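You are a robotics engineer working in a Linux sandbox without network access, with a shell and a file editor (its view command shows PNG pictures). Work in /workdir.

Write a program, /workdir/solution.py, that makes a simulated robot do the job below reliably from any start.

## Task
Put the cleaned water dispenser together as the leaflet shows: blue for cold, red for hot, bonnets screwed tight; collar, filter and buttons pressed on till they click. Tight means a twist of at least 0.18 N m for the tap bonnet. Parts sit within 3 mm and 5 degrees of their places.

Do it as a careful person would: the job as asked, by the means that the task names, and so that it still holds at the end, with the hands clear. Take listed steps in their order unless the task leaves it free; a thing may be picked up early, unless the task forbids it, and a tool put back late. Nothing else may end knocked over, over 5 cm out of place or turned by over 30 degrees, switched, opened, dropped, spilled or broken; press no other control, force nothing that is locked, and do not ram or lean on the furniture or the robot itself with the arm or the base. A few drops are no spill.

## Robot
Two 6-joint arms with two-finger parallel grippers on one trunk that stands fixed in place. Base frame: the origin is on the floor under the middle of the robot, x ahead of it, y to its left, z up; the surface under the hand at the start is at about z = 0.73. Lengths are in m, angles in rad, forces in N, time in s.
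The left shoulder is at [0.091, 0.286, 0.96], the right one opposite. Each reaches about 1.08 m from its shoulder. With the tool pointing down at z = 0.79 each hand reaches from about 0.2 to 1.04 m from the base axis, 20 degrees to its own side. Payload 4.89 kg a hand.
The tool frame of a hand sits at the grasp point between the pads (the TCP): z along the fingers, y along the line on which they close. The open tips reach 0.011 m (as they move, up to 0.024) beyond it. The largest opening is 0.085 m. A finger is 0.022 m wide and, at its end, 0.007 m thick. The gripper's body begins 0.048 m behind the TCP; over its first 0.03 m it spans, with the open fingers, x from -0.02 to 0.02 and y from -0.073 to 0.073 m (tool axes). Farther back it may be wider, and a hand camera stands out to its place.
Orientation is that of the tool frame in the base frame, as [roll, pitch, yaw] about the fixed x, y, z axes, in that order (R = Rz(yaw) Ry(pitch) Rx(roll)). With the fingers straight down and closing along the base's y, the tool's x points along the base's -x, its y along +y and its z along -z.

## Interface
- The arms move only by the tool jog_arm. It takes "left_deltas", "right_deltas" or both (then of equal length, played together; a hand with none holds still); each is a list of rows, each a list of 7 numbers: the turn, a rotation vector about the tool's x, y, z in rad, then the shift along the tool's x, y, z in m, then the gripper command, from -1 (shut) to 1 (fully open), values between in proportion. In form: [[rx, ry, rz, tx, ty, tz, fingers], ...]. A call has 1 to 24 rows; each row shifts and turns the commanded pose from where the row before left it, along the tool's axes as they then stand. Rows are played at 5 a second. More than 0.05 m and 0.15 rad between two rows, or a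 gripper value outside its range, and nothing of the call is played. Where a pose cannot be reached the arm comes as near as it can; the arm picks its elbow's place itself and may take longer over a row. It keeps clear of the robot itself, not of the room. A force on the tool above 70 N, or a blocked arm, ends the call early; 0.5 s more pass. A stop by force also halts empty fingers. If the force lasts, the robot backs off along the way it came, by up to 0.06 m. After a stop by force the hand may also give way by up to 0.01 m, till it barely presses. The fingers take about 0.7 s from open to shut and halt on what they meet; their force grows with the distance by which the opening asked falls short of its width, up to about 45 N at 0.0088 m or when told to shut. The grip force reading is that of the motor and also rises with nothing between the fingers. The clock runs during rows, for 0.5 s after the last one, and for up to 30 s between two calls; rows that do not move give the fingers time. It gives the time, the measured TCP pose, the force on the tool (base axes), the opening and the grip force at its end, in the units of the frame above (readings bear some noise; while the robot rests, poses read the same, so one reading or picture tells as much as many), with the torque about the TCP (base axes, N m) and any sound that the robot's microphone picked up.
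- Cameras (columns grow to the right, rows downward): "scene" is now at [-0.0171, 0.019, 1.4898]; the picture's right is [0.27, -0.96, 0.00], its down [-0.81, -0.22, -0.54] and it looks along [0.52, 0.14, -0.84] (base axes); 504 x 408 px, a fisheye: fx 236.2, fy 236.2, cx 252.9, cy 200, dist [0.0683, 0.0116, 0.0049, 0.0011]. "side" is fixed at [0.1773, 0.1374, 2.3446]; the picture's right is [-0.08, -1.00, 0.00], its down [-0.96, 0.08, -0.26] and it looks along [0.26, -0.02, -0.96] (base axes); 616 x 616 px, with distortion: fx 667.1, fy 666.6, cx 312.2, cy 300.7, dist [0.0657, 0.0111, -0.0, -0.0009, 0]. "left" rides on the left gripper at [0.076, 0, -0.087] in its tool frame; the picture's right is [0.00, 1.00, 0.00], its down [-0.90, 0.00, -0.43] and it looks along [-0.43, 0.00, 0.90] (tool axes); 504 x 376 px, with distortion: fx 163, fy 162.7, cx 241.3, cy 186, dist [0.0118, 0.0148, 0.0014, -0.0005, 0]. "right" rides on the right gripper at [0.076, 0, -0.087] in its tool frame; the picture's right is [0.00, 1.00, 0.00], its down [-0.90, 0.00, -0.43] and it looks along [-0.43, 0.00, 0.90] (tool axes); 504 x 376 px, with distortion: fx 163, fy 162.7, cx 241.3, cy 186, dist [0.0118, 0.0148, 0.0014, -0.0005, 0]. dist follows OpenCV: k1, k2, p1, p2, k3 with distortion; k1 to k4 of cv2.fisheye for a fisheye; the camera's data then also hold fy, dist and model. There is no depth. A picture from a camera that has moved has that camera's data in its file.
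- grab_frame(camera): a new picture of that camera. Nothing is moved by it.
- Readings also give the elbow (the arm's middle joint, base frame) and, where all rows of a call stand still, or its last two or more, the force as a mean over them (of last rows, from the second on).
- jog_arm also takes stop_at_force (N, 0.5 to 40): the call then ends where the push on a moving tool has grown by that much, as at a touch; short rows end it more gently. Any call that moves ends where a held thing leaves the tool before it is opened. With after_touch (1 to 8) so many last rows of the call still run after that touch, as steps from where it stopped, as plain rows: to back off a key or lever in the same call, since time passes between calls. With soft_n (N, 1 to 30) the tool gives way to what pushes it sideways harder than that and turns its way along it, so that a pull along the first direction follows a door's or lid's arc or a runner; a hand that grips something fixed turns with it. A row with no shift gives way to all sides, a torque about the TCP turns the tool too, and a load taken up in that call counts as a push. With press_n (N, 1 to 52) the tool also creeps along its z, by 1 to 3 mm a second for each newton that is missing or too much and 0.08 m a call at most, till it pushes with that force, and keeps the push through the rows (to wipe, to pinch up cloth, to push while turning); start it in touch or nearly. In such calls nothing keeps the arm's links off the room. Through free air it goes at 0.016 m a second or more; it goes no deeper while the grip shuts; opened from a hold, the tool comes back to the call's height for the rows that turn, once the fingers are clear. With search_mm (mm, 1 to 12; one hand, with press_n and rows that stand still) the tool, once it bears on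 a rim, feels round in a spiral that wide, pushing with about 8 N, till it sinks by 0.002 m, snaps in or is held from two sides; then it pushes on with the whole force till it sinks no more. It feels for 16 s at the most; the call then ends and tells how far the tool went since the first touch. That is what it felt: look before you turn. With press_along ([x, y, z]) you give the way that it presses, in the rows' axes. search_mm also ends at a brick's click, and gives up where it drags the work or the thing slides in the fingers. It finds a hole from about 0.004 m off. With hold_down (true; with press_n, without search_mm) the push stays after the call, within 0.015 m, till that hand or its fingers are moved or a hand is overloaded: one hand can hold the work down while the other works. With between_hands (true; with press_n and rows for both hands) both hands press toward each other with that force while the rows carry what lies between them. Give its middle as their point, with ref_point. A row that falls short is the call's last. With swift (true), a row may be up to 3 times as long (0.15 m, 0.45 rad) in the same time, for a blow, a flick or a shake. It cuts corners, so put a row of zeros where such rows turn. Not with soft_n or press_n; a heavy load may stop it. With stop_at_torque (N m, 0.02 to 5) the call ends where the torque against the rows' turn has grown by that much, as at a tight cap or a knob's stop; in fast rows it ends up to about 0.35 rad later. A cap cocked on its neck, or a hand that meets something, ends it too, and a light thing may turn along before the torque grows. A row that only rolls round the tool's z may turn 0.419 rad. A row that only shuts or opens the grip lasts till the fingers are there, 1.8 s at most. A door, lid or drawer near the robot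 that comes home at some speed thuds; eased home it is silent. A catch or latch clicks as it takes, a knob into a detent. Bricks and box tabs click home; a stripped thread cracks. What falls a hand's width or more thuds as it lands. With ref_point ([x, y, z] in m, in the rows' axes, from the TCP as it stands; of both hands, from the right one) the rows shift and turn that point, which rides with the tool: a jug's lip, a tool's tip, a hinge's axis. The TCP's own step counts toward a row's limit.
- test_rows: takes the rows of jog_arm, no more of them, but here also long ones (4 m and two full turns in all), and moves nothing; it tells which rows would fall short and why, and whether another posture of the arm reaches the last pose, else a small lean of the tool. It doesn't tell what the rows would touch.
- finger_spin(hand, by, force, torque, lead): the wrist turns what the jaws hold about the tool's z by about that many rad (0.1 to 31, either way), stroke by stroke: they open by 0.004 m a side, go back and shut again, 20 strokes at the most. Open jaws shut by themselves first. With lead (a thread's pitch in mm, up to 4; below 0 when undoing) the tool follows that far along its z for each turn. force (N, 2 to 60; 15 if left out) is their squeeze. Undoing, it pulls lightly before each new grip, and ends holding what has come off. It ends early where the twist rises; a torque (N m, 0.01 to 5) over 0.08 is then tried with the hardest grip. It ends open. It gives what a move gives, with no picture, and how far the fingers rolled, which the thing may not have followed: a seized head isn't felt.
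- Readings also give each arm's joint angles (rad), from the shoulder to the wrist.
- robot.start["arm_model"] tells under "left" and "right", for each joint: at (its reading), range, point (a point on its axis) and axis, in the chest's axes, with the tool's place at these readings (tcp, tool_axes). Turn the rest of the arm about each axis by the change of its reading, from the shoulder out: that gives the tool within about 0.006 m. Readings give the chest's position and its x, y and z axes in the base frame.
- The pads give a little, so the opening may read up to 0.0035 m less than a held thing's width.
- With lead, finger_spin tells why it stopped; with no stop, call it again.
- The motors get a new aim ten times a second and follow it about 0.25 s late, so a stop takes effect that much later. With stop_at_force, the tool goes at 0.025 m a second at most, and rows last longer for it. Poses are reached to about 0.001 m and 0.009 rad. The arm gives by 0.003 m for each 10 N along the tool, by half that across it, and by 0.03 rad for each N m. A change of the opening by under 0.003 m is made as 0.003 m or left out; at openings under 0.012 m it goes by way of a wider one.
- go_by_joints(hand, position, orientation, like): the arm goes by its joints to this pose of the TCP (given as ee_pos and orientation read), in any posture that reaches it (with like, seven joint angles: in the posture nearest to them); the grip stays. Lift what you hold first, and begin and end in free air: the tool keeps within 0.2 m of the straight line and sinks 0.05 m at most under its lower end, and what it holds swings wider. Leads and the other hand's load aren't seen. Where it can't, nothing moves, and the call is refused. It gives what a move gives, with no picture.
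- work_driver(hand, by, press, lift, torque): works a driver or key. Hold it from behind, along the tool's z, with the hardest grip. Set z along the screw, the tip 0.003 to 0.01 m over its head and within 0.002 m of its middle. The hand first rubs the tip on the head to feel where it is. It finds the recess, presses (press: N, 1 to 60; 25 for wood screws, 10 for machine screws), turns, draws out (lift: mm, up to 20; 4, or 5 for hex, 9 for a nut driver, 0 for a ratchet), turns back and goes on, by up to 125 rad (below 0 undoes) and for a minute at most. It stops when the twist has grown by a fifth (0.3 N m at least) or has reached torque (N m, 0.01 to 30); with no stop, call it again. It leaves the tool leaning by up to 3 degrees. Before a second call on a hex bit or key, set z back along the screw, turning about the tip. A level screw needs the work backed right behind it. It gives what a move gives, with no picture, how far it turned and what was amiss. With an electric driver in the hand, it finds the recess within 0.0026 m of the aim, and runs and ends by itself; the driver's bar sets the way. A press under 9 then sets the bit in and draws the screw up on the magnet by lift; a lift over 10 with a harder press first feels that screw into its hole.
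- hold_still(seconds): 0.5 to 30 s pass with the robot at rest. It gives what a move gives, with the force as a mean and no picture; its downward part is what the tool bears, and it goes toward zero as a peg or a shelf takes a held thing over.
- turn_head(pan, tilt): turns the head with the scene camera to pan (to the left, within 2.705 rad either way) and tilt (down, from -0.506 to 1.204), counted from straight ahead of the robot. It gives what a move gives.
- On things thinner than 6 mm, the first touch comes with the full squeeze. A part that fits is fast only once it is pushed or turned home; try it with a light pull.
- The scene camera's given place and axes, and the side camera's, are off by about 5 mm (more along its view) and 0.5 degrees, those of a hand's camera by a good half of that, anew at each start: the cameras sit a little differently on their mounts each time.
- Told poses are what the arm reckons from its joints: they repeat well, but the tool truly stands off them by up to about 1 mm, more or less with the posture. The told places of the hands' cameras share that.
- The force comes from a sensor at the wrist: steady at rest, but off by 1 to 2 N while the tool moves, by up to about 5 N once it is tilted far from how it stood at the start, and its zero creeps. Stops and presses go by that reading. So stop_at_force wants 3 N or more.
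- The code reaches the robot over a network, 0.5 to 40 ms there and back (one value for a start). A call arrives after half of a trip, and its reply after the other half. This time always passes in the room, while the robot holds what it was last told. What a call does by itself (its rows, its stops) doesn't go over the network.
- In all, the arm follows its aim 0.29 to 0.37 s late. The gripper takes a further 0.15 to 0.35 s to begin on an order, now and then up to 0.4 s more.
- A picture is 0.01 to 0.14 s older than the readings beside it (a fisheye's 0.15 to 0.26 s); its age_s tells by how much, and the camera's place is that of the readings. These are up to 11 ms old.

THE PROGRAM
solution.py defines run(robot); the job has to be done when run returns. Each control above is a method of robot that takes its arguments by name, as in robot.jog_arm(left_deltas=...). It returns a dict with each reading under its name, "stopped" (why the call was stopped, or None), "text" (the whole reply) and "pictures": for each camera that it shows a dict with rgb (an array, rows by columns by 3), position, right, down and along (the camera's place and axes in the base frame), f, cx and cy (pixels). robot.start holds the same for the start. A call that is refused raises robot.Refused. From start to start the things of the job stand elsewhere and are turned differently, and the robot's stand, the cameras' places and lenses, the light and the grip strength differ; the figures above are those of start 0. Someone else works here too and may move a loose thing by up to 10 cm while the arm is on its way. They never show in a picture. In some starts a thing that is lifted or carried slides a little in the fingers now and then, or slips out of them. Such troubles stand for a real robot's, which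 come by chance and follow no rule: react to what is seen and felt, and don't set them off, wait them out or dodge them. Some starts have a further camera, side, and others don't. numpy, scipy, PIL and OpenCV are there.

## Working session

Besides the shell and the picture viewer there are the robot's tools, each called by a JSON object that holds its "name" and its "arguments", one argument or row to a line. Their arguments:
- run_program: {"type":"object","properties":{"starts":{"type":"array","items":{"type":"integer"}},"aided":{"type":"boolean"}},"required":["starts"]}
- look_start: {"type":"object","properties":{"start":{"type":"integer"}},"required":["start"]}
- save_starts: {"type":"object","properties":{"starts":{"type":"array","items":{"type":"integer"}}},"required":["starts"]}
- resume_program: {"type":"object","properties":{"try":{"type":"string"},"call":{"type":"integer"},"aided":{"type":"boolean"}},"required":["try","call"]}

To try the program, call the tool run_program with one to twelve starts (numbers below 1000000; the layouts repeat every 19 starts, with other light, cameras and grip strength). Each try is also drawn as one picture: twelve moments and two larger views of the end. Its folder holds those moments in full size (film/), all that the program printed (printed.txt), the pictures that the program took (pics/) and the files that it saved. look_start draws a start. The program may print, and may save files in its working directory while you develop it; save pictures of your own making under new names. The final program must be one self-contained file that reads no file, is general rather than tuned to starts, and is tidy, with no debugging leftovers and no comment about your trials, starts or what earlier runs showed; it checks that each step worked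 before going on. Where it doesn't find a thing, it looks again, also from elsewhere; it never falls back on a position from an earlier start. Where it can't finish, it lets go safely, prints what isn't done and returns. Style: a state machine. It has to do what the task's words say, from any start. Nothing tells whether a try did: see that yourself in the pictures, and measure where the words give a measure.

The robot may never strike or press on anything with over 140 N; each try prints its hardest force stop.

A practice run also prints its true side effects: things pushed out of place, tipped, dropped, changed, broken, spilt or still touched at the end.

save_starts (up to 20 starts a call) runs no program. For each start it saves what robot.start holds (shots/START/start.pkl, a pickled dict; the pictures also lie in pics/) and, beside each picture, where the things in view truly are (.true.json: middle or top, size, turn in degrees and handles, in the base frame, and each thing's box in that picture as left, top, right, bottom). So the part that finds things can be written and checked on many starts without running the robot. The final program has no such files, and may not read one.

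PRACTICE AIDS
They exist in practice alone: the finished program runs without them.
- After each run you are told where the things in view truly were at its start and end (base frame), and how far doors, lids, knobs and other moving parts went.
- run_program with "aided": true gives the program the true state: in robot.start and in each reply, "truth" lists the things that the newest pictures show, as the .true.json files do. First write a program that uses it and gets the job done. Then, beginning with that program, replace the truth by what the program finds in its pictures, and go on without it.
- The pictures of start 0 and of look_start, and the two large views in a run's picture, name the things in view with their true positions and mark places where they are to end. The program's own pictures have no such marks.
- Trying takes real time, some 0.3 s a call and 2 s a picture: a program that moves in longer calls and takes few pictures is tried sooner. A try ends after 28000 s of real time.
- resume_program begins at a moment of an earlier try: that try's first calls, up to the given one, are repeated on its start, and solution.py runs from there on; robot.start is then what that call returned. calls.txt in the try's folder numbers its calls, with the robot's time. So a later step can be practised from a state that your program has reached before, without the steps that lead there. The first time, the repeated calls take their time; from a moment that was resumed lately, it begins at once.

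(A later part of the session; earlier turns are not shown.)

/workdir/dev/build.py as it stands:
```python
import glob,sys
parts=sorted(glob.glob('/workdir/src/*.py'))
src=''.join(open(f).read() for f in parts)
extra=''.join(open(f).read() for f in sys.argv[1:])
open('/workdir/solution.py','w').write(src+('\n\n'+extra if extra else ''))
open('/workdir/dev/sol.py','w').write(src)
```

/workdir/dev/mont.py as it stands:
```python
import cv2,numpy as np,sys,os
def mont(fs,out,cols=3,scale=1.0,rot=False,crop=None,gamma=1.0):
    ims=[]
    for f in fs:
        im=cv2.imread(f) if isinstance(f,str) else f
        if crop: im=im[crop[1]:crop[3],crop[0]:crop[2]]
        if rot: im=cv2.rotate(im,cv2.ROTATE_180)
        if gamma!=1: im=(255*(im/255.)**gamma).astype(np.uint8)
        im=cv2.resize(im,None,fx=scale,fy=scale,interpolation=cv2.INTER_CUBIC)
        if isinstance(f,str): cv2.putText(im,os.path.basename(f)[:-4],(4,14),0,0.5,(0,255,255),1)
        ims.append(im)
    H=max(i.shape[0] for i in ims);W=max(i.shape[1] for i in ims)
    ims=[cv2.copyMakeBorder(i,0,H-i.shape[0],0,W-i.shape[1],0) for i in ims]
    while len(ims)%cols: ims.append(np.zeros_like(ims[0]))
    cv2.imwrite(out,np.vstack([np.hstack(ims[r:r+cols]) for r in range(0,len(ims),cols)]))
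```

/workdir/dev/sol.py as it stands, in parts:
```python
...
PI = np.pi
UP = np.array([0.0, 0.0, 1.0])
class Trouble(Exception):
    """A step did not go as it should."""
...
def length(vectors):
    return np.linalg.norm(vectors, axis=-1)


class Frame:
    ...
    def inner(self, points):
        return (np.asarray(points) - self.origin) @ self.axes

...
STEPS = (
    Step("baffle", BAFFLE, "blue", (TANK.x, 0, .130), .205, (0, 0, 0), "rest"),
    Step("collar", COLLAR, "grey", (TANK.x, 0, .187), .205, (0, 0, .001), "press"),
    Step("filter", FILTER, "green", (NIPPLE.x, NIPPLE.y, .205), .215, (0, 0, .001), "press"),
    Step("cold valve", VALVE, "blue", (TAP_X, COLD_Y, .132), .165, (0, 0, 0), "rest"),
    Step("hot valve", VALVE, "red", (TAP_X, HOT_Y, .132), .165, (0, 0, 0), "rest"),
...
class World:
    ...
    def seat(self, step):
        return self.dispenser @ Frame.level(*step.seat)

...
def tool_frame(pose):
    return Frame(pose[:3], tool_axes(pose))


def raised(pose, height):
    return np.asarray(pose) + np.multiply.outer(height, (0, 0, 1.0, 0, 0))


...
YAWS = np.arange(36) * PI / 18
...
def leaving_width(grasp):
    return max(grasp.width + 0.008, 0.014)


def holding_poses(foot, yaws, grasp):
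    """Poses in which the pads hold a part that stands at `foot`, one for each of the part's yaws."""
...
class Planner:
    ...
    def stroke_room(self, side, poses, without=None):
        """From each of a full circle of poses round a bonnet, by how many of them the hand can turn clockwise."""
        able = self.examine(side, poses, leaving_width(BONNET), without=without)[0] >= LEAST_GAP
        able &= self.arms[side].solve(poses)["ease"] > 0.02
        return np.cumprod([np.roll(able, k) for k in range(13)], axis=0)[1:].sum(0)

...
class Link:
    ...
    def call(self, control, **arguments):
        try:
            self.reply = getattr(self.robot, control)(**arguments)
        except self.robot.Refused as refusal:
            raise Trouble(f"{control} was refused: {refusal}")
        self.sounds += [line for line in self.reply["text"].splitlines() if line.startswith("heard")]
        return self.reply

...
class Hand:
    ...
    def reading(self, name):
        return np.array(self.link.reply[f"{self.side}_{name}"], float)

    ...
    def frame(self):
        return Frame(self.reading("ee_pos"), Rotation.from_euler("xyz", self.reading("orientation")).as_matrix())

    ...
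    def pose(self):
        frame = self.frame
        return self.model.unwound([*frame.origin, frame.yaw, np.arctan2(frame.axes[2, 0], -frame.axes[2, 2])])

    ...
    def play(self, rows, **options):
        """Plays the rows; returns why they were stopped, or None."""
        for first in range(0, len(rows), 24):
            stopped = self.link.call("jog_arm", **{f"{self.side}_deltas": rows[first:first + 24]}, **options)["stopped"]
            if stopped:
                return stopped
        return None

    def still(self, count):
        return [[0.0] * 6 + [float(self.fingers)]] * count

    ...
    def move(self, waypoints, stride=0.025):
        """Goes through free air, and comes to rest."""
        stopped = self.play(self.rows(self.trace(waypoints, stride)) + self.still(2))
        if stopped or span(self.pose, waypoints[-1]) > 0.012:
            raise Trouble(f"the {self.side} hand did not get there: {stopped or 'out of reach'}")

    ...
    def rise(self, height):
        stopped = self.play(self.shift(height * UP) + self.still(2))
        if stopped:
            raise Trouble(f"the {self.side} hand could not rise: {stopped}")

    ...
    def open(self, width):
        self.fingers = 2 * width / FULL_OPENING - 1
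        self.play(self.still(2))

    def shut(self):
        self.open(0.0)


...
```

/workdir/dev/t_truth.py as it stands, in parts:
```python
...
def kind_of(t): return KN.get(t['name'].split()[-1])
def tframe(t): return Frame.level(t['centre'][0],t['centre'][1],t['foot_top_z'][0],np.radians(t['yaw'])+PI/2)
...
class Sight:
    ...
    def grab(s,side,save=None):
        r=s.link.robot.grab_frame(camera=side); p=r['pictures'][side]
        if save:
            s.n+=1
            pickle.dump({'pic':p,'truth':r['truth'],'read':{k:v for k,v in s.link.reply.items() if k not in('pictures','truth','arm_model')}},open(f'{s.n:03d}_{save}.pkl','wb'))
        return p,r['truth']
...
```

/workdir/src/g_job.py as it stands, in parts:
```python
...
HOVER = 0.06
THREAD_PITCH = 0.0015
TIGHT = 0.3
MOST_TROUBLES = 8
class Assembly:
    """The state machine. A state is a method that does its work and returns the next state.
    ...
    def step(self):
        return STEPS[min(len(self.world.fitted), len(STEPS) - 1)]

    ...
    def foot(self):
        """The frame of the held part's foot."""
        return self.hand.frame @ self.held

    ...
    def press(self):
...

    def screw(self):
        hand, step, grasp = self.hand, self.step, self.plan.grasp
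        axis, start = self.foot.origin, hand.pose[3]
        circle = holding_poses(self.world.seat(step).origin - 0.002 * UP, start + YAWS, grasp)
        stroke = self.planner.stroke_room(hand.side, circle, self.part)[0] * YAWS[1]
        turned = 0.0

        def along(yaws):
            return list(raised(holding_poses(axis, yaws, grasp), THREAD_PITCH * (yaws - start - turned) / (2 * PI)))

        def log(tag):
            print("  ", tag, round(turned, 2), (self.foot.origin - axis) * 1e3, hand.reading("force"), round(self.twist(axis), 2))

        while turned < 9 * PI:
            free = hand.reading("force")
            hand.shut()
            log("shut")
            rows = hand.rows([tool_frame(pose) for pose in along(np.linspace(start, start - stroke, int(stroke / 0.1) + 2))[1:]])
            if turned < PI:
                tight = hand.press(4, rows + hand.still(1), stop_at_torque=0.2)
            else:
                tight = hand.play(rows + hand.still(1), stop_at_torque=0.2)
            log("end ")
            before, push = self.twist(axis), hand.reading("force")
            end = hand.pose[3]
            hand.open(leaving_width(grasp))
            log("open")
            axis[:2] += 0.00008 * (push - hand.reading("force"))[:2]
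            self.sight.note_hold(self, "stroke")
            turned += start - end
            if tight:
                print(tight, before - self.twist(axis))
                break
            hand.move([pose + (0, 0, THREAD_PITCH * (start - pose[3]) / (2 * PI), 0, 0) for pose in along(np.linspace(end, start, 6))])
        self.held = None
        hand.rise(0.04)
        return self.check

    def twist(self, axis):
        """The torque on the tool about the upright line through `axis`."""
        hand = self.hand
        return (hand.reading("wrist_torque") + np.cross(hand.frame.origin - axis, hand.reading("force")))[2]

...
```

{"name": "resume_program", "arguments": {
  "try": "017_start0",
  "call": 255,
  "aided": true
}}

```text
start 0: the program ran to its end; ended at 1156 s after 373 calls; force stops 0; side effects: none; picture: runs/018_start0/film.png
truly, at the start (base frame, m): tank baffle middle [0.589, 0.503, 0.756], turned -92.0 degrees; tap valve middle [0.462, -0.051, 0.759], turned -124.0 degrees; tap spring middle [0.688, 0.382, 0.742], turned 71.0 degrees; tap valve middle [0.48, 0.249, 0.759], turned 142.0 degrees; tap spring middle [0.615, 0.375, 0.742], turned 70.0 degrees; drip pan middle [0.427, 0.364, 0.742], turned -94.0 degrees; drip grille middle [0.54, -0.372, 0.741], turned 39.0 degrees; bottle collar middle [0.637, -0.22, 0.758], turned -178.0 degrees; air filter middle [0.676, -0.083, 0.743], turned -122.0 degrees; tap bonnet middle [0.784, -0.002, 0.74], turned 23.0 degrees; tap button middle [0.673, 0.274, 0.738], turned 87.0 degrees; tap bonnet middle [0.561, -0.059, 0.74], turned -161.0 degrees; tap button middle [0.47, -0.174, 0.738], turned -146.0 degrees; desk water dispenser middle [0.57, 0.1, 0.837], turned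 -90.0 degrees; leaflet middle [0.902, 0.471, 0.863], turned -94.0 degrees
truly, at the end (base frame, m): tank baffle middle [0.616, 0.099, 0.886], turned -89.0 degrees; tap valve middle [0.47, 0.135, 0.891], turned -120.0 degrees; tap spring middle [0.47, 0.134, 0.888], turned 72.0 degrees; tap valve middle [0.47, 0.064, 0.891], turned 138.0 degrees; tap spring middle [0.471, 0.064, 0.888], turned 71.0 degrees; drip pan middle [0.471, 0.1, 0.746], turned 90.0 degrees; drip grille middle [0.471, 0.1, 0.76], turned 90.0 degrees; bottle collar middle [0.617, 0.1, 0.945], turned 180.0 degrees; air filter middle [0.545, 0.028, 0.948], turned -160.0 degrees; tap bonnet middle [0.47, 0.135, 0.895], turned 4.0 degrees; tap button middle [0.47, 0.135, 0.919], turned 90.0 degrees; tap bonnet middle [0.47, 0.065, 0.895], turned 156.0 degrees; tap button middle [0.47, 0.064, 0.919], turned -147.0 degrees
.1] w 0.0439
   shut 7.86 [-0.3 -0.4 -0.7] [ 0.9 -0.4  0.1] 0.0
   end  7.86 [-0.3  0.2 -1.2] [ 2.3 -0.3  1.8] 0.03
   open 7.86 [ 0.4  0.3 -2.7] [ 0.5 -0.5 -0.2] 0.03
   shut 9.43 [-0.5 -0.4 -2.4] [ 1.2 -0.9  0. ] -0.02
   end  9.43 [-0.1 -0.  -2.7] [-2.6 -5.1  0.9] 0.03
   open 9.43 [-0.1 -0.  -2.7] [ 0.8 -0.8 -0.3] -0.0
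   shut 11.0 [-0.  -0.2 -2.6] [ 0.8  0.  -0.3] 0.03
   end  11.0 [-0.1  0.4 -3.3] [ 2.2 -4.   2.4] 0.03
   open 11.0 [-0.1  0.4 -3.3] [ 0.5 -0.4 -0.2] -0.0
   shut 12.57 [-0.7 -0.  -3.8] [ 1.9 -3.   0.2] 0.01
   end  12.57 [-0.1  1.  -4.1] [ 0.6  0.2 -0.5] 0.01
   open 12.57 [-0.1  0.8 -3.1] [ 0.7 -0.4 -0.6] 0.01
   shut 14.14 [-0.4  0.2 -4.7] [0.4 0.3 0.6] 0.02
   end  14.14 [-0.1  0.6 -5.1] [ 0.4  0.6 -3.6] -0.01
   open 14.14 [ 0.3  0.9 -3.8] [ 0.7 -0.4 -0.6] -0.0
   shut 15.71 [-0.4 -0.  -3.9] [0.  1.9 0.3] 0.03
   end  15.71 [-0.3  0.6 -4.1] [ 0.1  3.3 -0.1] 0.05
   open 15.71 [ 0.  -0.1 -4.1] [ 0.7 -0.1 -0.3] 0.02
   shut 17.28 [-0.2 -0.6 -4.5] [ 1.2 -0.6 -0.4] -0.01
   end  17.28 [-0.   0.6 -5.2] [ 0.6 -0.9  0. ] -0.01
   open 17.28 [-0.1  0.5 -5.1] [ 0.5 -0.4 -0.3] 0.01
stopped in row 17 (right hand): the torque grew by the amount asked; the commanded pose is now the measured one -0.01995376984357828
   hot bonnet done right lean -10 off [-0.  -0.   0.5] tilt 0 yaw 155.0 t 855 []
  MOVED button [-13.  89.   0.] hand at [-0.1  0.2 35.1] t 882.1
   cold button down held off [-0.4  0.   0.5] tilt 0 left 0.5 F [0.8 0.1 1.2] w 0.0248
  snap at 35
   cold button done left lean 0 off [-0. -0.  0.] tilt 0 yaw 90.0 t 927 ['heard: snap']
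   hot button down held off [-0.9  0.   0.4] tilt 0 left 7.4 F [0.  0.1 0.7] w 0.0245
   stopped in row 5 (right hand): it sank and bears again, or is held from two sides; the commanded pose is now the measured one
   hot button searched held off [-0.8  0.  -0.3] tilt 2 left 0.7 F [ 0.1 -0.2  1.4] w 0.0239
  snap at 25
   hot button done right lean 0 off [0. 1. 0.] tilt 0 yaw -147.0 t 996 ['heard: snap']
   drip pan down held off [ 0.5  0.  -0.1] tilt 0 left 0.3 F [ 0.4 -1.4  0.2] w 0.0029
  slide False
   drip pan slid held off [ 0.9  0.2 -0.3] tilt 0 left 1.3 F [-0.7 -1.6 -1.6] w 0.0029
   drip pan done left lean -40 off [-1. -0.  0.] tilt 0 yaw 90.0 t 1054 []
   grille down held off [0.9 0.3 0.5] tilt 0 left 0.1 F [ 0.6  0.  -0.5] w 0.0497
   grille left right lean 50 off [11.  -0.   5.5] tilt 14 yaw 90.0 t 1107 []
  nudge False
   grille done left lean 50 off [-1.  -0.  -0.5] tilt 0 yaw 90.0 t 1146 []
```

```bash
cd /workdir; grep -v "stroke held" runs/018_start0/printed.txt | head -62 | cut -c1-140; sed -n '/stopped in row/q' /dev/null
```

```text
parts 6 7
   cold bonnet down held off [-0.  -0.3 -0.1] tilt 0 left -0.1 F [-0.1 -0.6  1.1] w 0.0353
   shut 0.0 [0. 0. 0.] [ 0.2 -0.7  0.4] 0.03
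   end  0.0 [ 0.1  0.  -0.3] [0.9 0.3 5.3] 0.05
   open 0.0 [ 0.2  0.2 -0.3] [ 0.2 -0.5  0.3] 0.02
   shut 1.22 [-0.2  0.1 -2.1] [0.2 0.7 0.5] -0.0
   end  1.22 [-0.   0.2 -2.5] [-1.1 -2.3  4.6] 0.02
   open 1.22 [-0.2 -0.3 -3.5] [ 0.  -0.3  0.1] 0.0
   shut 2.44 [-1.   0.  -1.2] [0.1 0.1 0.3] 0.02
   end  2.44 [-0.5  0.9 -1.6] [-4.6  0.   4.1] -0.02
   open 2.44 [-0.4  0.9 -1.6] [ 0.3 -0.5 -0.2] 0.01
   shut 3.66 [ 0.9  0.1 -2.7] [-0.4  2.3  0.8] -0.01
   end  3.66 [ 0.8 -0.5 -3. ] [ 4.7  2.1 -4. ] 0.04
   open 3.66 [ 0.8 -0.5 -2.9] [ 0.5 -0.6  0.1] 0.01
   shut 4.88 [-1.  -0.7 -0.2] [ 0.3 -0.8  0. ] -0.01
   end  4.88 [-0.7  0.5 -0.4] [-0.6  1.8  1.4] -0.0
   open 4.88 [-0.4  0.2 -1.6] [ 0.3 -0.1 -0.1] 0.01
   shut 6.1 [-0.2 -0.4 -1.3] [ 0.4 -1.   0.5] 0.03
   end  6.1 [-0.1 -0.1 -1.6] [ 0.9 -0.2  0.8] 0.04
   open 6.1 [-0.1 -0.1 -1.6] [ 0.6 -0.4  0.3] 0.01
   shut 7.32 [ 0.  -0.3 -2.1] [ 1.1 -2.8  0.9] 0.03
   end  7.32 [-0.1 -0.3 -2.3] [ 1.5 -3.9  0.6] 0.05
   open 7.32 [-0.3  1.  -2.4] [ 0.7 -0.4  0.2] 0.01
   shut 8.54 [ 0. -0. -2.] [0.  1.  0.5] -0.01
   end  8.54 [-0.  -0.1 -2.3] [ 0.3 -0.5  2.9] 0.05
   open 8.54 [-0.1 -0.2 -2.7] [ 0.4 -0.4  0. ] 0.02
   shut 9.77 [-0.2  0.1 -2.8] [ 0.6 -0.5  0.2] -0.01
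   end  9.77 [-0.2  0.3 -3.1] [ 0.6 -0.6 -0.1] 0.01
   open 9.77 [-0.2  0.3 -3.1] [ 0.5 -0.4 -0.3] -0.0
   shut 10.99 [-0.3  0.1 -3. ] [ 0.2  1.4 -0.1] 0.03
   end  10.99 [-0.3  0.4 -3.2] [ 0.7 -0.1 -0.1] 0.03
   open 10.99 [-0.3  0.4 -3.2] [ 0.5 -0.5  0.2] 0.01
   shut 12.21 [-0.5 -0.1 -2.6] [-0.5  1.9  0.5] -0.01
   end  12.21 [-0.3  0.4 -2.8] [-4.1 -0.4  2.5] 0.02
   open 12.21 [-0.3  0.3 -2.8] [ 0.8 -0.2 -0.1] 0.01
   shut 13.43 [ 0.7 -0.  -3.6] [-0.3  2.4  2. ] 0.0
   end  13.43 [ 0.7 -0.3 -4.1] [3.9 1.  0.3] 0.02
   open 13.43 [-0.1 -0.9 -4. ] [ 0.5 -0.5  0. ] 0.01
   shut 14.65 [-0.1  0.  -4. ] [ 1.  -2.   0.2] 0.01
   end  14.65 [ 0.  -0.  -4.2] [-0.6 -1.4  0.2] 0.05
   open 14.65 [-0.1  0.  -4. ] [ 0.6 -0.6  0.1] 0.01
   shut 15.87 [-0.1 -0.  -3.9] [ 0.5 -0.3  0.3] 0.03
   end  15.87 [ 0.   0.2 -4.1] [ 0.  -1.3 -0.1] 0.01
   open 15.87 [-0.1  0.1 -4.1] [ 0.5 -0.3 -0.1] 0.02
   shut 17.09 [-0.3  0.  -4. ] [ 0.8 -0.8  0.2] 0.01
   end  17.09 [-0.2  0.5 -4.3] [ 1.1 -0.1 -0.2] 0.03
   open 17.09 [-0.2  0.4 -4.3] [ 0.3 -0.3 -0.1] 0.01
   shut 18.31 [ 0.2  0.1 -5. ] [ 0.7  1.8 -0.4] 0.04
   end  18.31 [ 0.2  0.  -5.1] [1.2 1.2 0.2] -0.19
   open 18.31 [ 0.2  0.  -5.1] [ 0.6 -0.5 -0.3] 0.01
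stopped in row 8 (right hand): the torque grew by the amount asked; the commanded pose is now the measured one -0.19953864067068416
   cold bonnet done right lean 0 off [-0.  -0.   0.5] tilt 0 yaw 4.0 t 674 []
   hot bonnet down held off [-0.3 -0.5  0.3] tilt 1 left 5.2 F [ 0.5 -0.4  0.2] w 0.0353
   stopped in row 5 (right hand): it sank and bears again, or is held from two sides; the commanded pose is now the measured one
   hot bonnet searched held off [ 0.  -0.1 -0.3] tilt 0 left -0.3 F [0.6 0.  1.2] w 0.0347
   shut 0.0 [ 0. -0.  0.] [ 0.4 -0.7  0. ] 0.05
   end  0.0 [-0.1  0.2 -0.3] [ 0.1 -1.3  4.3] 0.05
   open 0.0 [-0.1  0.2 -0.4] [ 1.  -0.4 -0.5] 0.01
   shut 1.57 [ 0.1  0.2 -2.3] [ 0.5 -0.5  0.4] 0.0
   end  1.57 [ 0.1  0.3 -2.7] [ 1.2 -3.5  3.4] 0.02
   open 1.57 [ 0.1  0.3 -2.7] [ 0.5 -0.4 -0.5] 0.01
   shut 3.14 [-0.7  0.3 -2.8] [0.6 0.7 0.3] -0.0
```

```bash
cd /workdir; python - <<'E'
s=open('src/g_job.py').read()
a=s.index("    def screw(self):"); b=s.index("    def twist(")
s=s[:a]+'''    def screw(self):
        """Turns the bonnet down stroke by stroke, and goes on in small steps once it resists."""
        hand, grasp = self.hand, self.plan.grasp
        axis, start = self.foot.origin, hand.pose[3]
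        circle = holding_poses(self.world.seat(self.step).origin - 0.002 * UP, start + YAWS, grasp)
        stroke = self.planner.stroke_room(hand.side, circle, self.part)[0] * YAWS[1]
        turned, resists, idle = 0.0, False, self.twist(axis)
        while turned < 10 * PI:
            angles = np.linspace(0, stroke, int(stroke / (0.07 if resists else 0.1)) + 2)[1:]
            poses = raised(holding_poses(axis, start - angles, grasp), -LEAD * (turned + angles))
            rows = hand.rows([tool_frame(pose) for pose in poses])
            if resists:
                for row in rows:
                    hand.play([row] + hand.still(1))
                    if self.twist(axis) - idle > TIGHT:
                        break
                resists = self.twist(axis) - idle > 0.1
            elif turned < PI:
                resists = hand.press(4, rows + hand.still(1), stop_at_torque=0.15)
            else:
                resists = hand.play(rows + hand.still(1), stop_at_torque=0.15)
            twist, push, end = self.twist(axis), hand.reading("force"), hand.pose[3]
            turned += start - end
            hand.open(leaving_width(grasp))
            idle = self.twist(axis)
            if twist - idle > 0.8 * TIGHT:
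                print("  tight", round(twist - idle, 2), "after", round(turned, 1), "stroke", round(stroke, 1))
                self.held = None
                hand.rise(0.04)
                return self.check
            axis[:2] += 0.00008 * (push - hand.reading("force"))[:2]
            hand.move(list(raised(holding_poses(axis, np.linspace(end, start, 6), grasp), -LEAD * turned)))
            hand.shut()
        raise Trouble("the bonnet does not get tight")

'''+s[b:]
s=s.replace("THREAD_PITCH = 0.0015","LEAD = 0.0015 / (2 * PI)").replace("TIGHT = 0.3","TIGHT = 0.33")
open('src/g_job.py','w').write(s)
E
cat > dev/t_rec.py <<'E'
def _recover(job):
    s=job.sight; hand=job.hand; k=job.step.kind
    print('   at',job.world.dispenser.inner(hand.pose[:3])*1e3,'above pick',(hand.pose-job.plan.pick)[:3]*1e3,'lean',round(np.degrees(hand.pose[4])),'w',hand.width,'t',round(job.link.reply['time']),job.link.sounds[-1:])
    was=job.part.frame.origin; job.held=None; job.link.call('hold_still',seconds=2)
    hand.open(max(hand.width+.008,.02)); hand.rise(max(1.08-hand.pose[2],.01))
    p,tr=s.grab(hand.side,'dropped_'+k.name)
    others=[p.frame.origin for p in job.world.loose if p is not job.part and p.kind is k]+[job.world.seat(st).origin for st in job.world.fitted if st.kind is k]
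    c=[t for t in tr if kind_of(t) is k and all(length(tframe(t).origin-o)>.008 for o in others)]
    for t in c: print('   now',(np.array(t['centre'])-was)*1e3,'D',job.world.dispenser.inner(t['centre'])*1e3,'tilt',t['tilt'],t['foot_top_z'])
    if c and c[0]['tilt']<5 and c[0]['foot_top_z'][0]<.732 and job.troubles<4: job.part.frame=tframe(c[0]); return job.choose
    print('   SKIP'); job.world.loose.remove(job.part); job.world.fitted.append(job.step); job.troubles=0
    return job.choose if len(job.world.fitted)<len(STEPS) else None
Assembly.recover=_recover
_p=print
_log=open('log.txt','w')
def print(*a):
    _p(*a,file=_log,flush=True)
E
python dev/build.py dev/t_truth.py dev/t_rec.py
```

```text
(no output)
```

{"name": "run_program", "arguments": {
  "starts": [13,1,2,3,6,7],
  "aided": true
}}

```text
start 13: the program crashed; ended at 124 s after 56 calls; force stops 0; side effects: wd baffle is still touched; picture: runs/019_start13/film.png
truly, at the start (base frame, m): tank baffle middle [0.81, -0.297, 0.756], turned -29.0 degrees; tap valve middle [0.719, 0.245, 0.759], turned -164.0 degrees; tap spring middle [0.925, -0.299, 0.742], turned 134.0 degrees; tap valve middle [0.581, 0.006, 0.759], turned 135.0 degrees; tap spring middle [0.713, -0.294, 0.742], turned -79.0 degrees; drip pan middle [0.807, -0.155, 0.742], turned 157.0 degrees; drip grille middle [0.845, 0.388, 0.741], turned 97.0 degrees; bottle collar middle [0.623, 0.368, 0.758], turned 57.0 degrees; air filter middle [0.602, 0.134, 0.743], turned -136.0 degrees; tap bonnet middle [0.92, 0.253, 0.74], turned -110.0 degrees; tap button middle [0.921, -0.221, 0.738], turned 129.0 degrees; tap bonnet middle [0.965, 0.086, 0.74], turned 57.0 degrees; tap button middle [0.797, 0.267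, 0.738], turned 159.0 degrees; leaflet middle [0.488, -0.239, 0.863], turned 89.0 degrees; desk water dispenser middle [0.78, 0.05, 0.837], turned 90.0 degrees; pack of surface wipes middle [0.4, 0.53, 0.756], turned 98.0 degrees
truly, at the end (base frame, m): tank baffle middle [0.732, 0.049, 0.886], turned 128.0 degrees; tap valve middle [0.719, 0.245, 0.759], turned -164.0 degrees; tap spring middle [0.925, -0.299, 0.742], turned 134.0 degrees; tap valve middle [0.581, 0.006, 0.759], turned 135.0 degrees; tap spring middle [0.713, -0.294, 0.742], turned -79.0 degrees; drip pan middle [0.807, -0.155, 0.742], turned 157.0 degrees; drip grille middle [0.845, 0.388, 0.741], turned 97.0 degrees; bottle collar middle [0.623, 0.368, 0.758], turned 57.0 degrees; air filter middle [0.602, 0.134, 0.743], turned -136.0 degrees; tap bonnet middle [0.92, 0.253, 0.74], turned -110.0 degrees; tap button middle [0.921, -0.221, 0.738], turned 129.0 degrees; tap bonnet middle [0.965, 0.086, 0.74], turned 57.0 degrees; tap button middle [0.797, 0.267, 0.738], turned 159.0 degrees; desk water dispenser middle [0.78, 0.05, 0.837], turned 90.0 degrees; leaflet middle [0.488, -0.239, 0.863], turned 89.0 degrees
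Traceback (most recent call last):
  File "solution.py", line 1069, in run
    Assembly(robot).run()
    ~~~~~~~~~~~~~~~~~~~^^
  File "solution.py", line 819, in run
    state = state()
  File "solution.py", line 947, in insert
    print("  ", self.link.reply["stopped"][-150:])
                ~~~~~~~~~~~~~~~~~~~~~~~~~~^^^^^^^
TypeError: 'NoneType' object is not subscriptable

start 1: the program ran to its end; ended at 1174 s after 637 calls; force stops 0; side effects: none; picture: runs/019_start1/film.png
truly, at the start (base frame, m): tank baffle middle [0.64, 0.402, 0.756], turned -85.0 degrees; tap valve middle [0.716, -0.095, 0.759], turned -179.0 degrees; tap spring middle [0.456, 0.172, 0.742], turned 43.0 degrees; tap valve middle [0.695, 0.291, 0.759], turned 50.0 degrees; tap spring middle [0.503, 0.309, 0.742], turned -146.0 degrees; drip pan middle [0.441, 0.432, 0.742], turned 77.0 degrees; drip grille middle [0.518, -0.363, 0.741], turned 90.0 degrees; bottle collar middle [0.725, -0.255, 0.758], turned -42.0 degrees; air filter middle [0.395, -0.225, 0.743], turned -59.0 degrees; tap bonnet middle [0.587, -0.225, 0.74], turned 149.0 degrees; tap button middle [0.39, 0.201, 0.738], turned -162.0 degrees; tap bonnet middle [0.448, -0.117, 0.74], turned -106.0 degrees; tap button middle [0.698, 0.205, 0.738], turned 22.0 degrees; leaflet middle [0.844, 0.389, 0.863], turned -85.0 degrees; desk water dispenser middle [0.57, 0.05, 0.837], turned -90.0 degrees
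truly, at the end (base frame, m): tank baffle middle [0.617, 0.049, 0.886], turned -90.0 degrees; tap valve middle [0.47, 0.085, 0.891], turned 120.0 degrees; tap spring middle [0.469, 0.014, 0.888], turned 2.0 degrees; tap valve middle [0.47, 0.014, 0.891], turned 49.0 degrees; tap spring middle [0.469, 0.085, 0.888], turned -141.0 degrees; drip pan middle [0.471, 0.049, 0.746], turned -90.0 degrees; drip grille middle [0.47, 0.05, 0.76], turned 90.0 degrees; bottle collar middle [0.617, 0.05, 0.945], turned -40.0 degrees; air filter middle [0.545, -0.022, 0.948], turned -60.0 degrees; tap bonnet middle [0.47, 0.085, 0.895], turned 150.0 degrees; tap button middle [0.47, 0.085, 0.919], turned -160.0 degrees; tap bonnet middle [0.47, 0.015, 0.895], turned -109.0 degrees; tap button middle [0.47, 0.014, 0.919], turned 80.0 degrees

start 2: the program ran to its end; ended at 1226 s after 659 calls; force stops 0; side effects: none; picture: runs/019_start2/film.png
truly, at the start (base frame, m): tank baffle middle [0.51, 0.276, 0.756], turned 11.0 degrees; tap valve middle [0.599, -0.203, 0.759], turned -41.0 degrees; tap spring middle [0.285, 0.007, 0.742], turned 79.0 degrees; tap valve middle [0.445, 0.158, 0.759], turned -127.0 degrees; tap spring middle [0.337, 0.126, 0.742], turned 90.0 degrees; drip pan middle [0.361, 0.379, 0.742], turned -180.0 degrees; drip grille middle [0.366, -0.252, 0.741], turned -97.0 degrees; bottle collar middle [0.502, -0.328, 0.758], turned -99.0 degrees; air filter middle [0.268, -0.149, 0.743], turned -13.0 degrees; tap bonnet middle [0.453, -0.154, 0.74], turned 24.0 degrees; tap button middle [0.382, 0.167, 0.738], turned 48.0 degrees; tap bonnet middle [0.355, -0.365, 0.74], turned 23.0 degrees; tap button middle [0.345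, -0.134, 0.738], turned 169.0 degrees; desk water dispenser middle [0.47, 0.0, 0.837], turned -90.0 degrees; leaflet middle [0.804, 0.27, 0.863], turned -85.0 degrees
truly, at the end (base frame, m): tank baffle middle [0.517, 0.0, 0.886], turned 10.0 degrees; tap valve middle [0.37, 0.035, 0.891], turned -44.0 degrees; tap spring middle [0.371, 0.036, 0.888], turned 3.0 degrees; tap valve middle [0.37, -0.035, 0.891], turned -90.0 degrees; tap spring middle [0.37, -0.035, 0.888], turned 110.0 degrees; drip pan middle [0.362, 0.38, 0.742], turned -179.0 degrees; drip grille middle [0.356, 0.003, 0.745], turned 90.0 degrees; bottle collar middle [0.517, 0.0, 0.945], turned -100.0 degrees; air filter middle [0.445, -0.072, 0.948], turned -12.0 degrees; tap bonnet middle [0.37, -0.035, 0.895], turned -93.0 degrees; tap button middle [0.37, 0.035, 0.919], turned 72.0 degrees; tap bonnet middle [0.37, 0.035, 0.895], turned -11.0 degrees; tap button middle [0.37, -0.035, 0.919], turned -160.0 degrees

start 3: the program ran to its end; ended at 1262 s after 698 calls; force stops 0; side effects: none; picture: runs/019_start3/film.png
truly, at the start (base frame, m): tank baffle middle [0.709, -0.301, 0.756], turned 6.0 degrees; tap valve middle [0.704, -0.2, 0.759], turned -69.0 degrees; tap spring middle [0.888, -0.293, 0.742], turned 136.0 degrees; tap valve middle [0.647, -0.194, 0.759], turned 77.0 degrees; tap spring middle [0.946, -0.217, 0.742], turned -4.0 degrees; drip pan middle [0.841, -0.471, 0.742], turned 109.0 degrees; drip grille middle [0.887, 0.299, 0.741], turned -16.0 degrees; bottle collar middle [0.706, 0.318, 0.758], turned 168.0 degrees; air filter middle [0.643, 0.184, 0.743], turned -124.0 degrees; tap bonnet middle [0.905, 0.158, 0.74], turned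 -35.0 degrees; tap button middle [0.843, -0.237, 0.738], turned -111.0 degrees; tap bonnet middle [0.806, 0.116, 0.74], turned -97.0 degrees; tap button middle [0.86, 0.082, 0.738], turned 117.0 degrees; leaflet middle [0.472, -0.341, 0.863], turned 102.0 degrees; pack of surface wipes middle [0.4, 0.43, 0.756], turned 98.0 degrees; desk water dispenser middle [0.78, -0.05, 0.837], turned 90.0 degrees
truly, at the end (base frame, m): tank baffle middle [0.733, -0.05, 0.886], turned 170.0 degrees; tap valve middle [0.88, -0.085, 0.891], turned -30.0 degrees; tap spring middle [0.88, -0.086, 0.888], turned -18.0 degrees; tap valve middle [0.881, -0.016, 0.891], turned 69.0 degrees; tap spring middle [0.881, -0.016, 0.888], turned -43.0 degrees; drip pan middle [0.88, -0.051, 0.746], turned -90.0 degrees; drip grille middle [0.881, -0.051, 0.76], turned 90.0 degrees; bottle collar middle [0.734, -0.05, 0.945], turned 9.0 degrees; air filter middle [0.806, 0.021, 0.948], turned 78.0 degrees; tap bonnet middle [0.911, 0.165, 0.74], turned 90.0 degrees; tap button middle [0.88, -0.085, 0.919], turned 59.0 degrees; tap bonnet middle [0.881, -0.016, 0.895], turned 63.0 degrees; tap button middle [0.881, -0.016, 0.919], turned -161.0 degrees; leaflet middle [0.472, -0.341, 0.863], turned 102.0 degrees

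start 6: the program ran to its end; ended at 1141 s after 624 calls; force stops 0; side effects: none; picture: runs/019_start6/film.png
truly, at the start (base frame, m): tank baffle middle [0.611, 0.275, 0.756], turned -43.0 degrees; tap valve middle [0.669, -0.323, 0.759], turned -69.0 degrees; tap spring middle [0.717, 0.184, 0.742], turned -153.0 degrees; tap valve middle [0.419, 0.151, 0.759], turned -85.0 degrees; tap spring middle [0.645, 0.105, 0.742], turned 54.0 degrees; drip pan middle [0.494, 0.109, 0.742], turned -75.0 degrees; drip grille middle [0.56, -0.292, 0.741], turned -66.0 degrees; bottle collar middle [0.779, -0.466, 0.758], turned -87.0 degrees; air filter middle [0.403, -0.377, 0.743], turned -118.0 degrees; tap bonnet middle [0.748, -0.248, 0.74], turned -22.0 degrees; tap button middle [0.387, 0.013, 0.738], turned 53.0 degrees; tap bonnet middle [0.466, -0.238, 0.74], turned 142.0 degrees; tap button middle [0.365, -0.119, 0.738], turned 107.0 degrees; desk water dispenser middle [0.57, -0.1, 0.837], turned -90.0 degrees; leaflet middle [0.875, 0.185, 0.863], turned -89.0 degrees
truly, at the end (base frame, m): tank baffle middle [0.617, -0.1, 0.886], turned -40.0 degrees; tap valve middle [0.617, -0.303, 0.737], turned -117.0 degrees; tap spring middle [0.47, -0.064, 0.874], turned -144.0 degrees; tap valve middle [0.47, -0.135, 0.891], turned -90.0 degrees; tap spring middle [0.47, -0.135, 0.888], turned 44.0 degrees; drip pan middle [0.471, -0.1, 0.746], turned -90.0 degrees; drip grille middle [0.471, -0.1, 0.76], turned -90.0 degrees; bottle collar middle [0.617, -0.1, 0.945], turned -60.0 degrees; air filter middle [0.545, -0.172, 0.948], turned -120.0 degrees; tap bonnet middle [0.47, -0.065, 0.895], turned 1.0 degrees; tap button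 middle [0.471, -0.065, 0.913], turned 48.0 degrees; tap bonnet middle [0.47, -0.135, 0.895], turned 151.0 degrees; tap button middle [0.47, -0.135, 0.919], turned 90.0 degrees

start 7: the program ran to its end; ended at 1106 s after 614 calls; force stops 0; side effects: none; picture: runs/019_start7/film.png
truly, at the start (base frame, m): tank baffle middle [0.66, 0.293, 0.756], turned 148.0 degrees; tap valve middle [0.426, 0.194, 0.759], turned 152.0 degrees; tap spring middle [0.576, 0.153, 0.742], turned -45.0 degrees; tap valve middle [0.53, 0.404, 0.759], turned 135.0 degrees; tap spring middle [0.441, 0.141, 0.742], turned -76.0 degrees; drip pan middle [0.506, 0.188, 0.742], turned -90.0 degrees; drip grille middle [0.433, -0.216, 0.741], turned 77.0 degrees; bottle collar middle [0.584, -0.24, 0.758], turned -155.0 degrees; tap bonnet middle [0.385, -0.021, 0.74], turned -36.0 degrees; tap button middle [0.394, 0.101, 0.738], turned -153.0 degrees; tap bonnet middle [0.452, -0.419, 0.74], turned -38.0 degrees; tap button middle [0.661, 0.171, 0.738], turned -141.0 degrees; desk water dispenser middle [0.57, 0.0, 0.837], turned -90.0 degrees; leaflet middle [0.91, 0.306, 0.863], turned -96.0 degrees
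truly, at the end (base frame, m): tank baffle middle [0.618, 0.0, 0.886], turned 150.0 degrees; tap valve middle [0.47, 0.035, 0.891], turned 151.0 degrees; tap spring middle [0.47, -0.034, 0.888], turned 5.0 degrees; tap valve middle [0.469, -0.035, 0.891], turned 139.0 degrees; tap spring middle [0.471, 0.035, 0.888], turned -74.0 degrees; drip pan middle [0.471, -0.001, 0.746], turned 90.0 degrees; drip grille middle [0.472, 0.001, 0.76], turned 90.0 degrees; bottle collar middle [0.617, 0.0, 0.945], turned -150.0 degrees; air filter middle [0.545, -0.072, 0.948], turned -19.0 degrees; tap bonnet middle [0.47, 0.035, 0.895], turned -65.0 degrees; tap button middle [0.47, 0.035, 0.919], turned -160.0 degrees; tap bonnet middle [0.47, -0.035, 0.895], turned 7.0 degrees; tap button middle [0.469, -0.035, 0.919], turned -101.0 degrees
```

```bash
cd /workdir; for s in 13 1 2 3 6 7; do echo "== $s"; grep -v "it sank and bears" runs/019_start$s/log.txt | awk '!/ done /||/tilt [1-9]/' | grep -v "snap at\|slide \|nudge \|grille left" | grep -v "down held off.*left -\?[01]\.[0-9]" | grep -v "searched held off.*left -\?[01]\.[0-9]"| cut -c1-150; done
```

```text
== 13
parts 13 0
   baffle aligned held off [-2.2 -0.5  0.5] tilt 0 left 83.5 F [-0.1  0.2 -0.2] w 0.014
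   baffle down held off [-2.2 -0.2  0.5] tilt 1 left 2.5 F [ 0.6 -0.1 -0.6] w 0.014
== 1
parts 13 0
  tight 0.37 after 19.1 stroke 1.2
  tight 0.44 after 19.4 stroke 1.2
   cold button down held off [0.4 0.1 0.2] tilt 0 left 5.2 F [ 0.  -0.3 -0.1] w 0.0248
   hot button down held off [-0.3  0.3 -0.1] tilt 0 left 5.8 F [-0.3 -1.  -0.1] w 0.0244
drip pan: the left hand could not rise: stopped in row 9 (left hand): the held thing left the tool; the commanded pose is now the measured one
   at [ 133.4 -436.2   95.7] above pick [-0.3  0.1 59.5] lean -35 w 0.0 t 992 ['heard: snap']
   now [ 2.  0. 12.] D [ 172. -382.   12.] tilt 0 [0.73, 0.754]
  MOVED pan [52. 47.  0.] hand at [42.3 53.3 95.8] t 1008.9
   drip pan carried held off [ 1.  -0.5  1.8] tilt 3 left 45.0 F [ 0.7 -0.5  0.3] w 0.0029
   drip pan aligned held off [1.  0.  2.2] tilt 3 left 23.3 F [ 0.9 -1.   0.5] w 0.0029
   drip pan down held off [1.3 0.  2. ] tilt 2 left 5.4 F [ 0.7 -1.2  0.4] w 0.0029
   drip pan slid held off [ 1.5 -0.4  1.6] tilt 0 left 3.2 F [-0.5 -0.9  0.4] w 0.0029
== 2
parts 13 0
   filter down held off [ 0.3 -0.3  0.6] tilt 0 left 6.6 F [ 0.2 -0.7 -1.8] w 0.0236
  tight 0.39 after 19.2 stroke 1.2
  tight 0.44 after 19.3 stroke 1.6
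   cold button down held off [ 0.4 -0.2 -0.5] tilt 1 left 5.5 F [ 0.6 -0.8 -1.1] w 0.0236
drip pan: the fingers met something
   at [  85.1 -351.2   35.1] above pick [ 0.2 -0.1  3.4] lean 60 w 0.0228 t 993 ['heard: snap']
   now [ 0.  0. 12.] D [ 154. -379.   12.] tilt 0 [0.73, 0.754]
drip pan: the fingers met something
   at [  85.9 -351.5   34.4] above pick [-0.6  0.2  2.7] lean 60 w 0.0228 t 1024 ['heard: snap']
   now [ 0.  1. 12.] D [ 154. -380.   12.] tilt 0 [0.73, 0.754]
drip pan: the fingers met something
   at [  84.7 -353.8   34.6] above pick [0.1 0.3 2.9] lean 60 w 0.0228 t 1048 ['heard: snap']
   now [ 0.  0. 12.] D [ 154. -380.   12.] tilt 0 [0.73, 0.754]
drip pan: the fingers met something
   at [  84.6 -353.9   34.8] above pick [0.2 0.4 3.1] lean 60 w 0.0228 t 1073 ['heard: snap']
   now [ 1.  0. 12.] D [ 153. -380.   12.] tilt 0 [0.73, 0.754]
   SKIP
== 3
parts 13 0
   filter down held off [-0.2 -0.  -0.2] tilt 0 left 6.8 F [ 0.   0.4 -0.8] w 0.0241
cold bonnet: no free way for the left hand
   at [166.5 207.8  89.7] above pick [-0.2  0.1 60.2] lean -20 w 0.0353 t 488 ['heard: snap']
   now [-7. 32. 10.] D [163. 240.  10.] tilt 0 [0.73, 0.75]
cold bonnet: no free way for the left hand
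   at [159.3 240.5  89.2] above pick [-0.4  0.3 59.7] lean -20 w 0.0353 t 524 ['heard: snap']
   now [-5. 33. 10.] D [158. 273.  10.] tilt 0 [0.73, 0.75]
cold bonnet: no free way for the left hand
   at [154.8 271.2  89.6] above pick [-0.1 -0.7 60.1] lean -20 w 0.0353 t 551 ['heard: snap']
   now [ 18. -58.  10.] D [176. 215.  10.] tilt 180 [0.73, 0.75]
   SKIP
  tight 0.38 after 18.9 stroke 0.5
   drip pan slid held off [-0.4  0.5  0.1] tilt 0 left -0.1 F [-0.5 -0.5  0.1] w 0.0026
== 6
parts 13 0
collar: the right hand did not get there: stopped in row 5 (right hand): the held thing left the tool; the commanded pose is now the measured one
   at [-163.8  367.   218.3] above pick [ -0.2  -1.  160. ] lean 0 w 0.0 t 131 []
   now [ 5. 11. 28.] D [-169.  355.   28.] tilt 0 [0.73, 0.786]
cold valve: the right hand did not get there: stopped in row 9 (right hand): the held thing left the tool; the commanded pose is now the measured one
   at [-53.6 223.4 324.9] above pick [ -0.4  -0.4 260.4] lean 0 w 0.0 t 287 ['heard: thud']
   now [-52.  20.   7.] D [ -2. 203.   7.] tilt 97 [0.721, 0.753]
   SKIP
  tight 0.5 after 18.9 stroke 1.2
  tight 0.37 after 19.2 stroke 1.2
cold button: it does not click
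   at [145.3 -35.2 214.9] above pick [ 82.7 -77.8 187.7] lean 0 w 0.0 t 928 ['heard: thud']
   now [ 84. -78. 183.] D [144. -35. 183.] tilt 0 [0.905, 0.921]
   SKIP
   hot button down held off [-0.1  0.1 -0. ] tilt 0 left 6.0 F [0.3 0.6 0.4] w 0.025
   drip pan slid held off [-0.3 -0.6 -0.2] tilt 0 left 1.7 F [-2.2 -0.1  0. ] w 0.0029
== 7
parts 13 0
  tight 0.35 after 19.1 stroke 1.2
  tight 0.29 after 19.1 stroke 1.6
   cold button down held off [-1.1 -0.1  0.1] tilt 1 left 6.1 F [-0.3  0.5  0.2] w 0.0248
   hot button down held off [-0.   0.3  0.1] tilt 0 left 6.1 F [-0.4  0.6  0. ] w 0.0244
   drip pan slid held off [-0.8 -0.1  0.4] tilt 0 left 1.9 F [-5.3 -0.2 -0.8] w 0.0029
  MOVED grille [ 50. -13.   0.] hand at [ 0.2  0.  44.1] t 1011.3
```

```bash
cd /workdir/dev; cat > pm.py <<'E'
import pickle,glob,sys,cv2,os
from mont import mont
def load(f): return pickle.load(open(f,'rb'))
def pm(files,cols=4,scale=1.0,crop=None,gamma=1.0):
    ims=[]
    for f in files:
        im=load(f)['pic']['rgb'][...,::-1].copy()
        if crop: im=im[crop[1]:crop[3],crop[0]:crop[2]]
        im=cv2.resize(im,None,fx=scale,fy=scale,interpolation=cv2.INTER_CUBIC)
        cv2.putText(im,os.path.basename(f)[:-4],(3,12),0,0.42,(0,255,255),1); ims.append(im)
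    mont(ims,'/workdir/tmp/a.png',cols,gamma=gamma)
E
ls ../runs/019_start7 | tr '\n' ' ' | cut -c1-900; python -c "
from pm import *
f=sorted(glob.glob('../runs/019_start7/*aligned*.pkl'))
pm([f[i] for i in (0,1,2,3,5,6,7,8,9,10,11,12)],4,1.25,(90,40,400,330))"
```

```text
001_survey.pkl 002_survey.pkl 003_survey.pkl 004_survey.pkl 005_survey.pkl 006_survey.pkl 007_survey.pkl 008_survey.pkl 009_look_baffle.pkl 010_look_baffle.pkl 011_shut_baffle.pkl 012_lifted_baffle.pkl 013_carried_baffle.pkl 014_aligned_baffle.pkl 015_down_baffle.pkl 016_done_baffle.pkl 017_look_collar.pkl 018_look_collar.pkl 019_shut_collar.pkl 020_lifted_collar.pkl 021_carried_collar.pkl 022_aligned_collar.pkl 023_down_collar.pkl 024_ontop_collar.pkl 025_done_collar.pkl 026_look_filter.pkl 027_look_filter.pkl 028_shut_filter.pkl 029_lifted_filter.pkl 030_carried_filter.pkl 031_aligned_filter.pkl 032_down_filter.pkl 033_ontop_filter.pkl 034_done_filter.pkl 035_look_valve.pkl 036_look_valve.pkl 037_shut_valve.pkl 038_lifted_valve.pkl 039_carried_valve.pkl 040_aligned_valve.pkl 041_down_valve.pkl 042_done_valve.pkl 043_look_valve.pkl 044_look_valve.pkl 045_shut_valve.pkl 046_lifted_valve.
```

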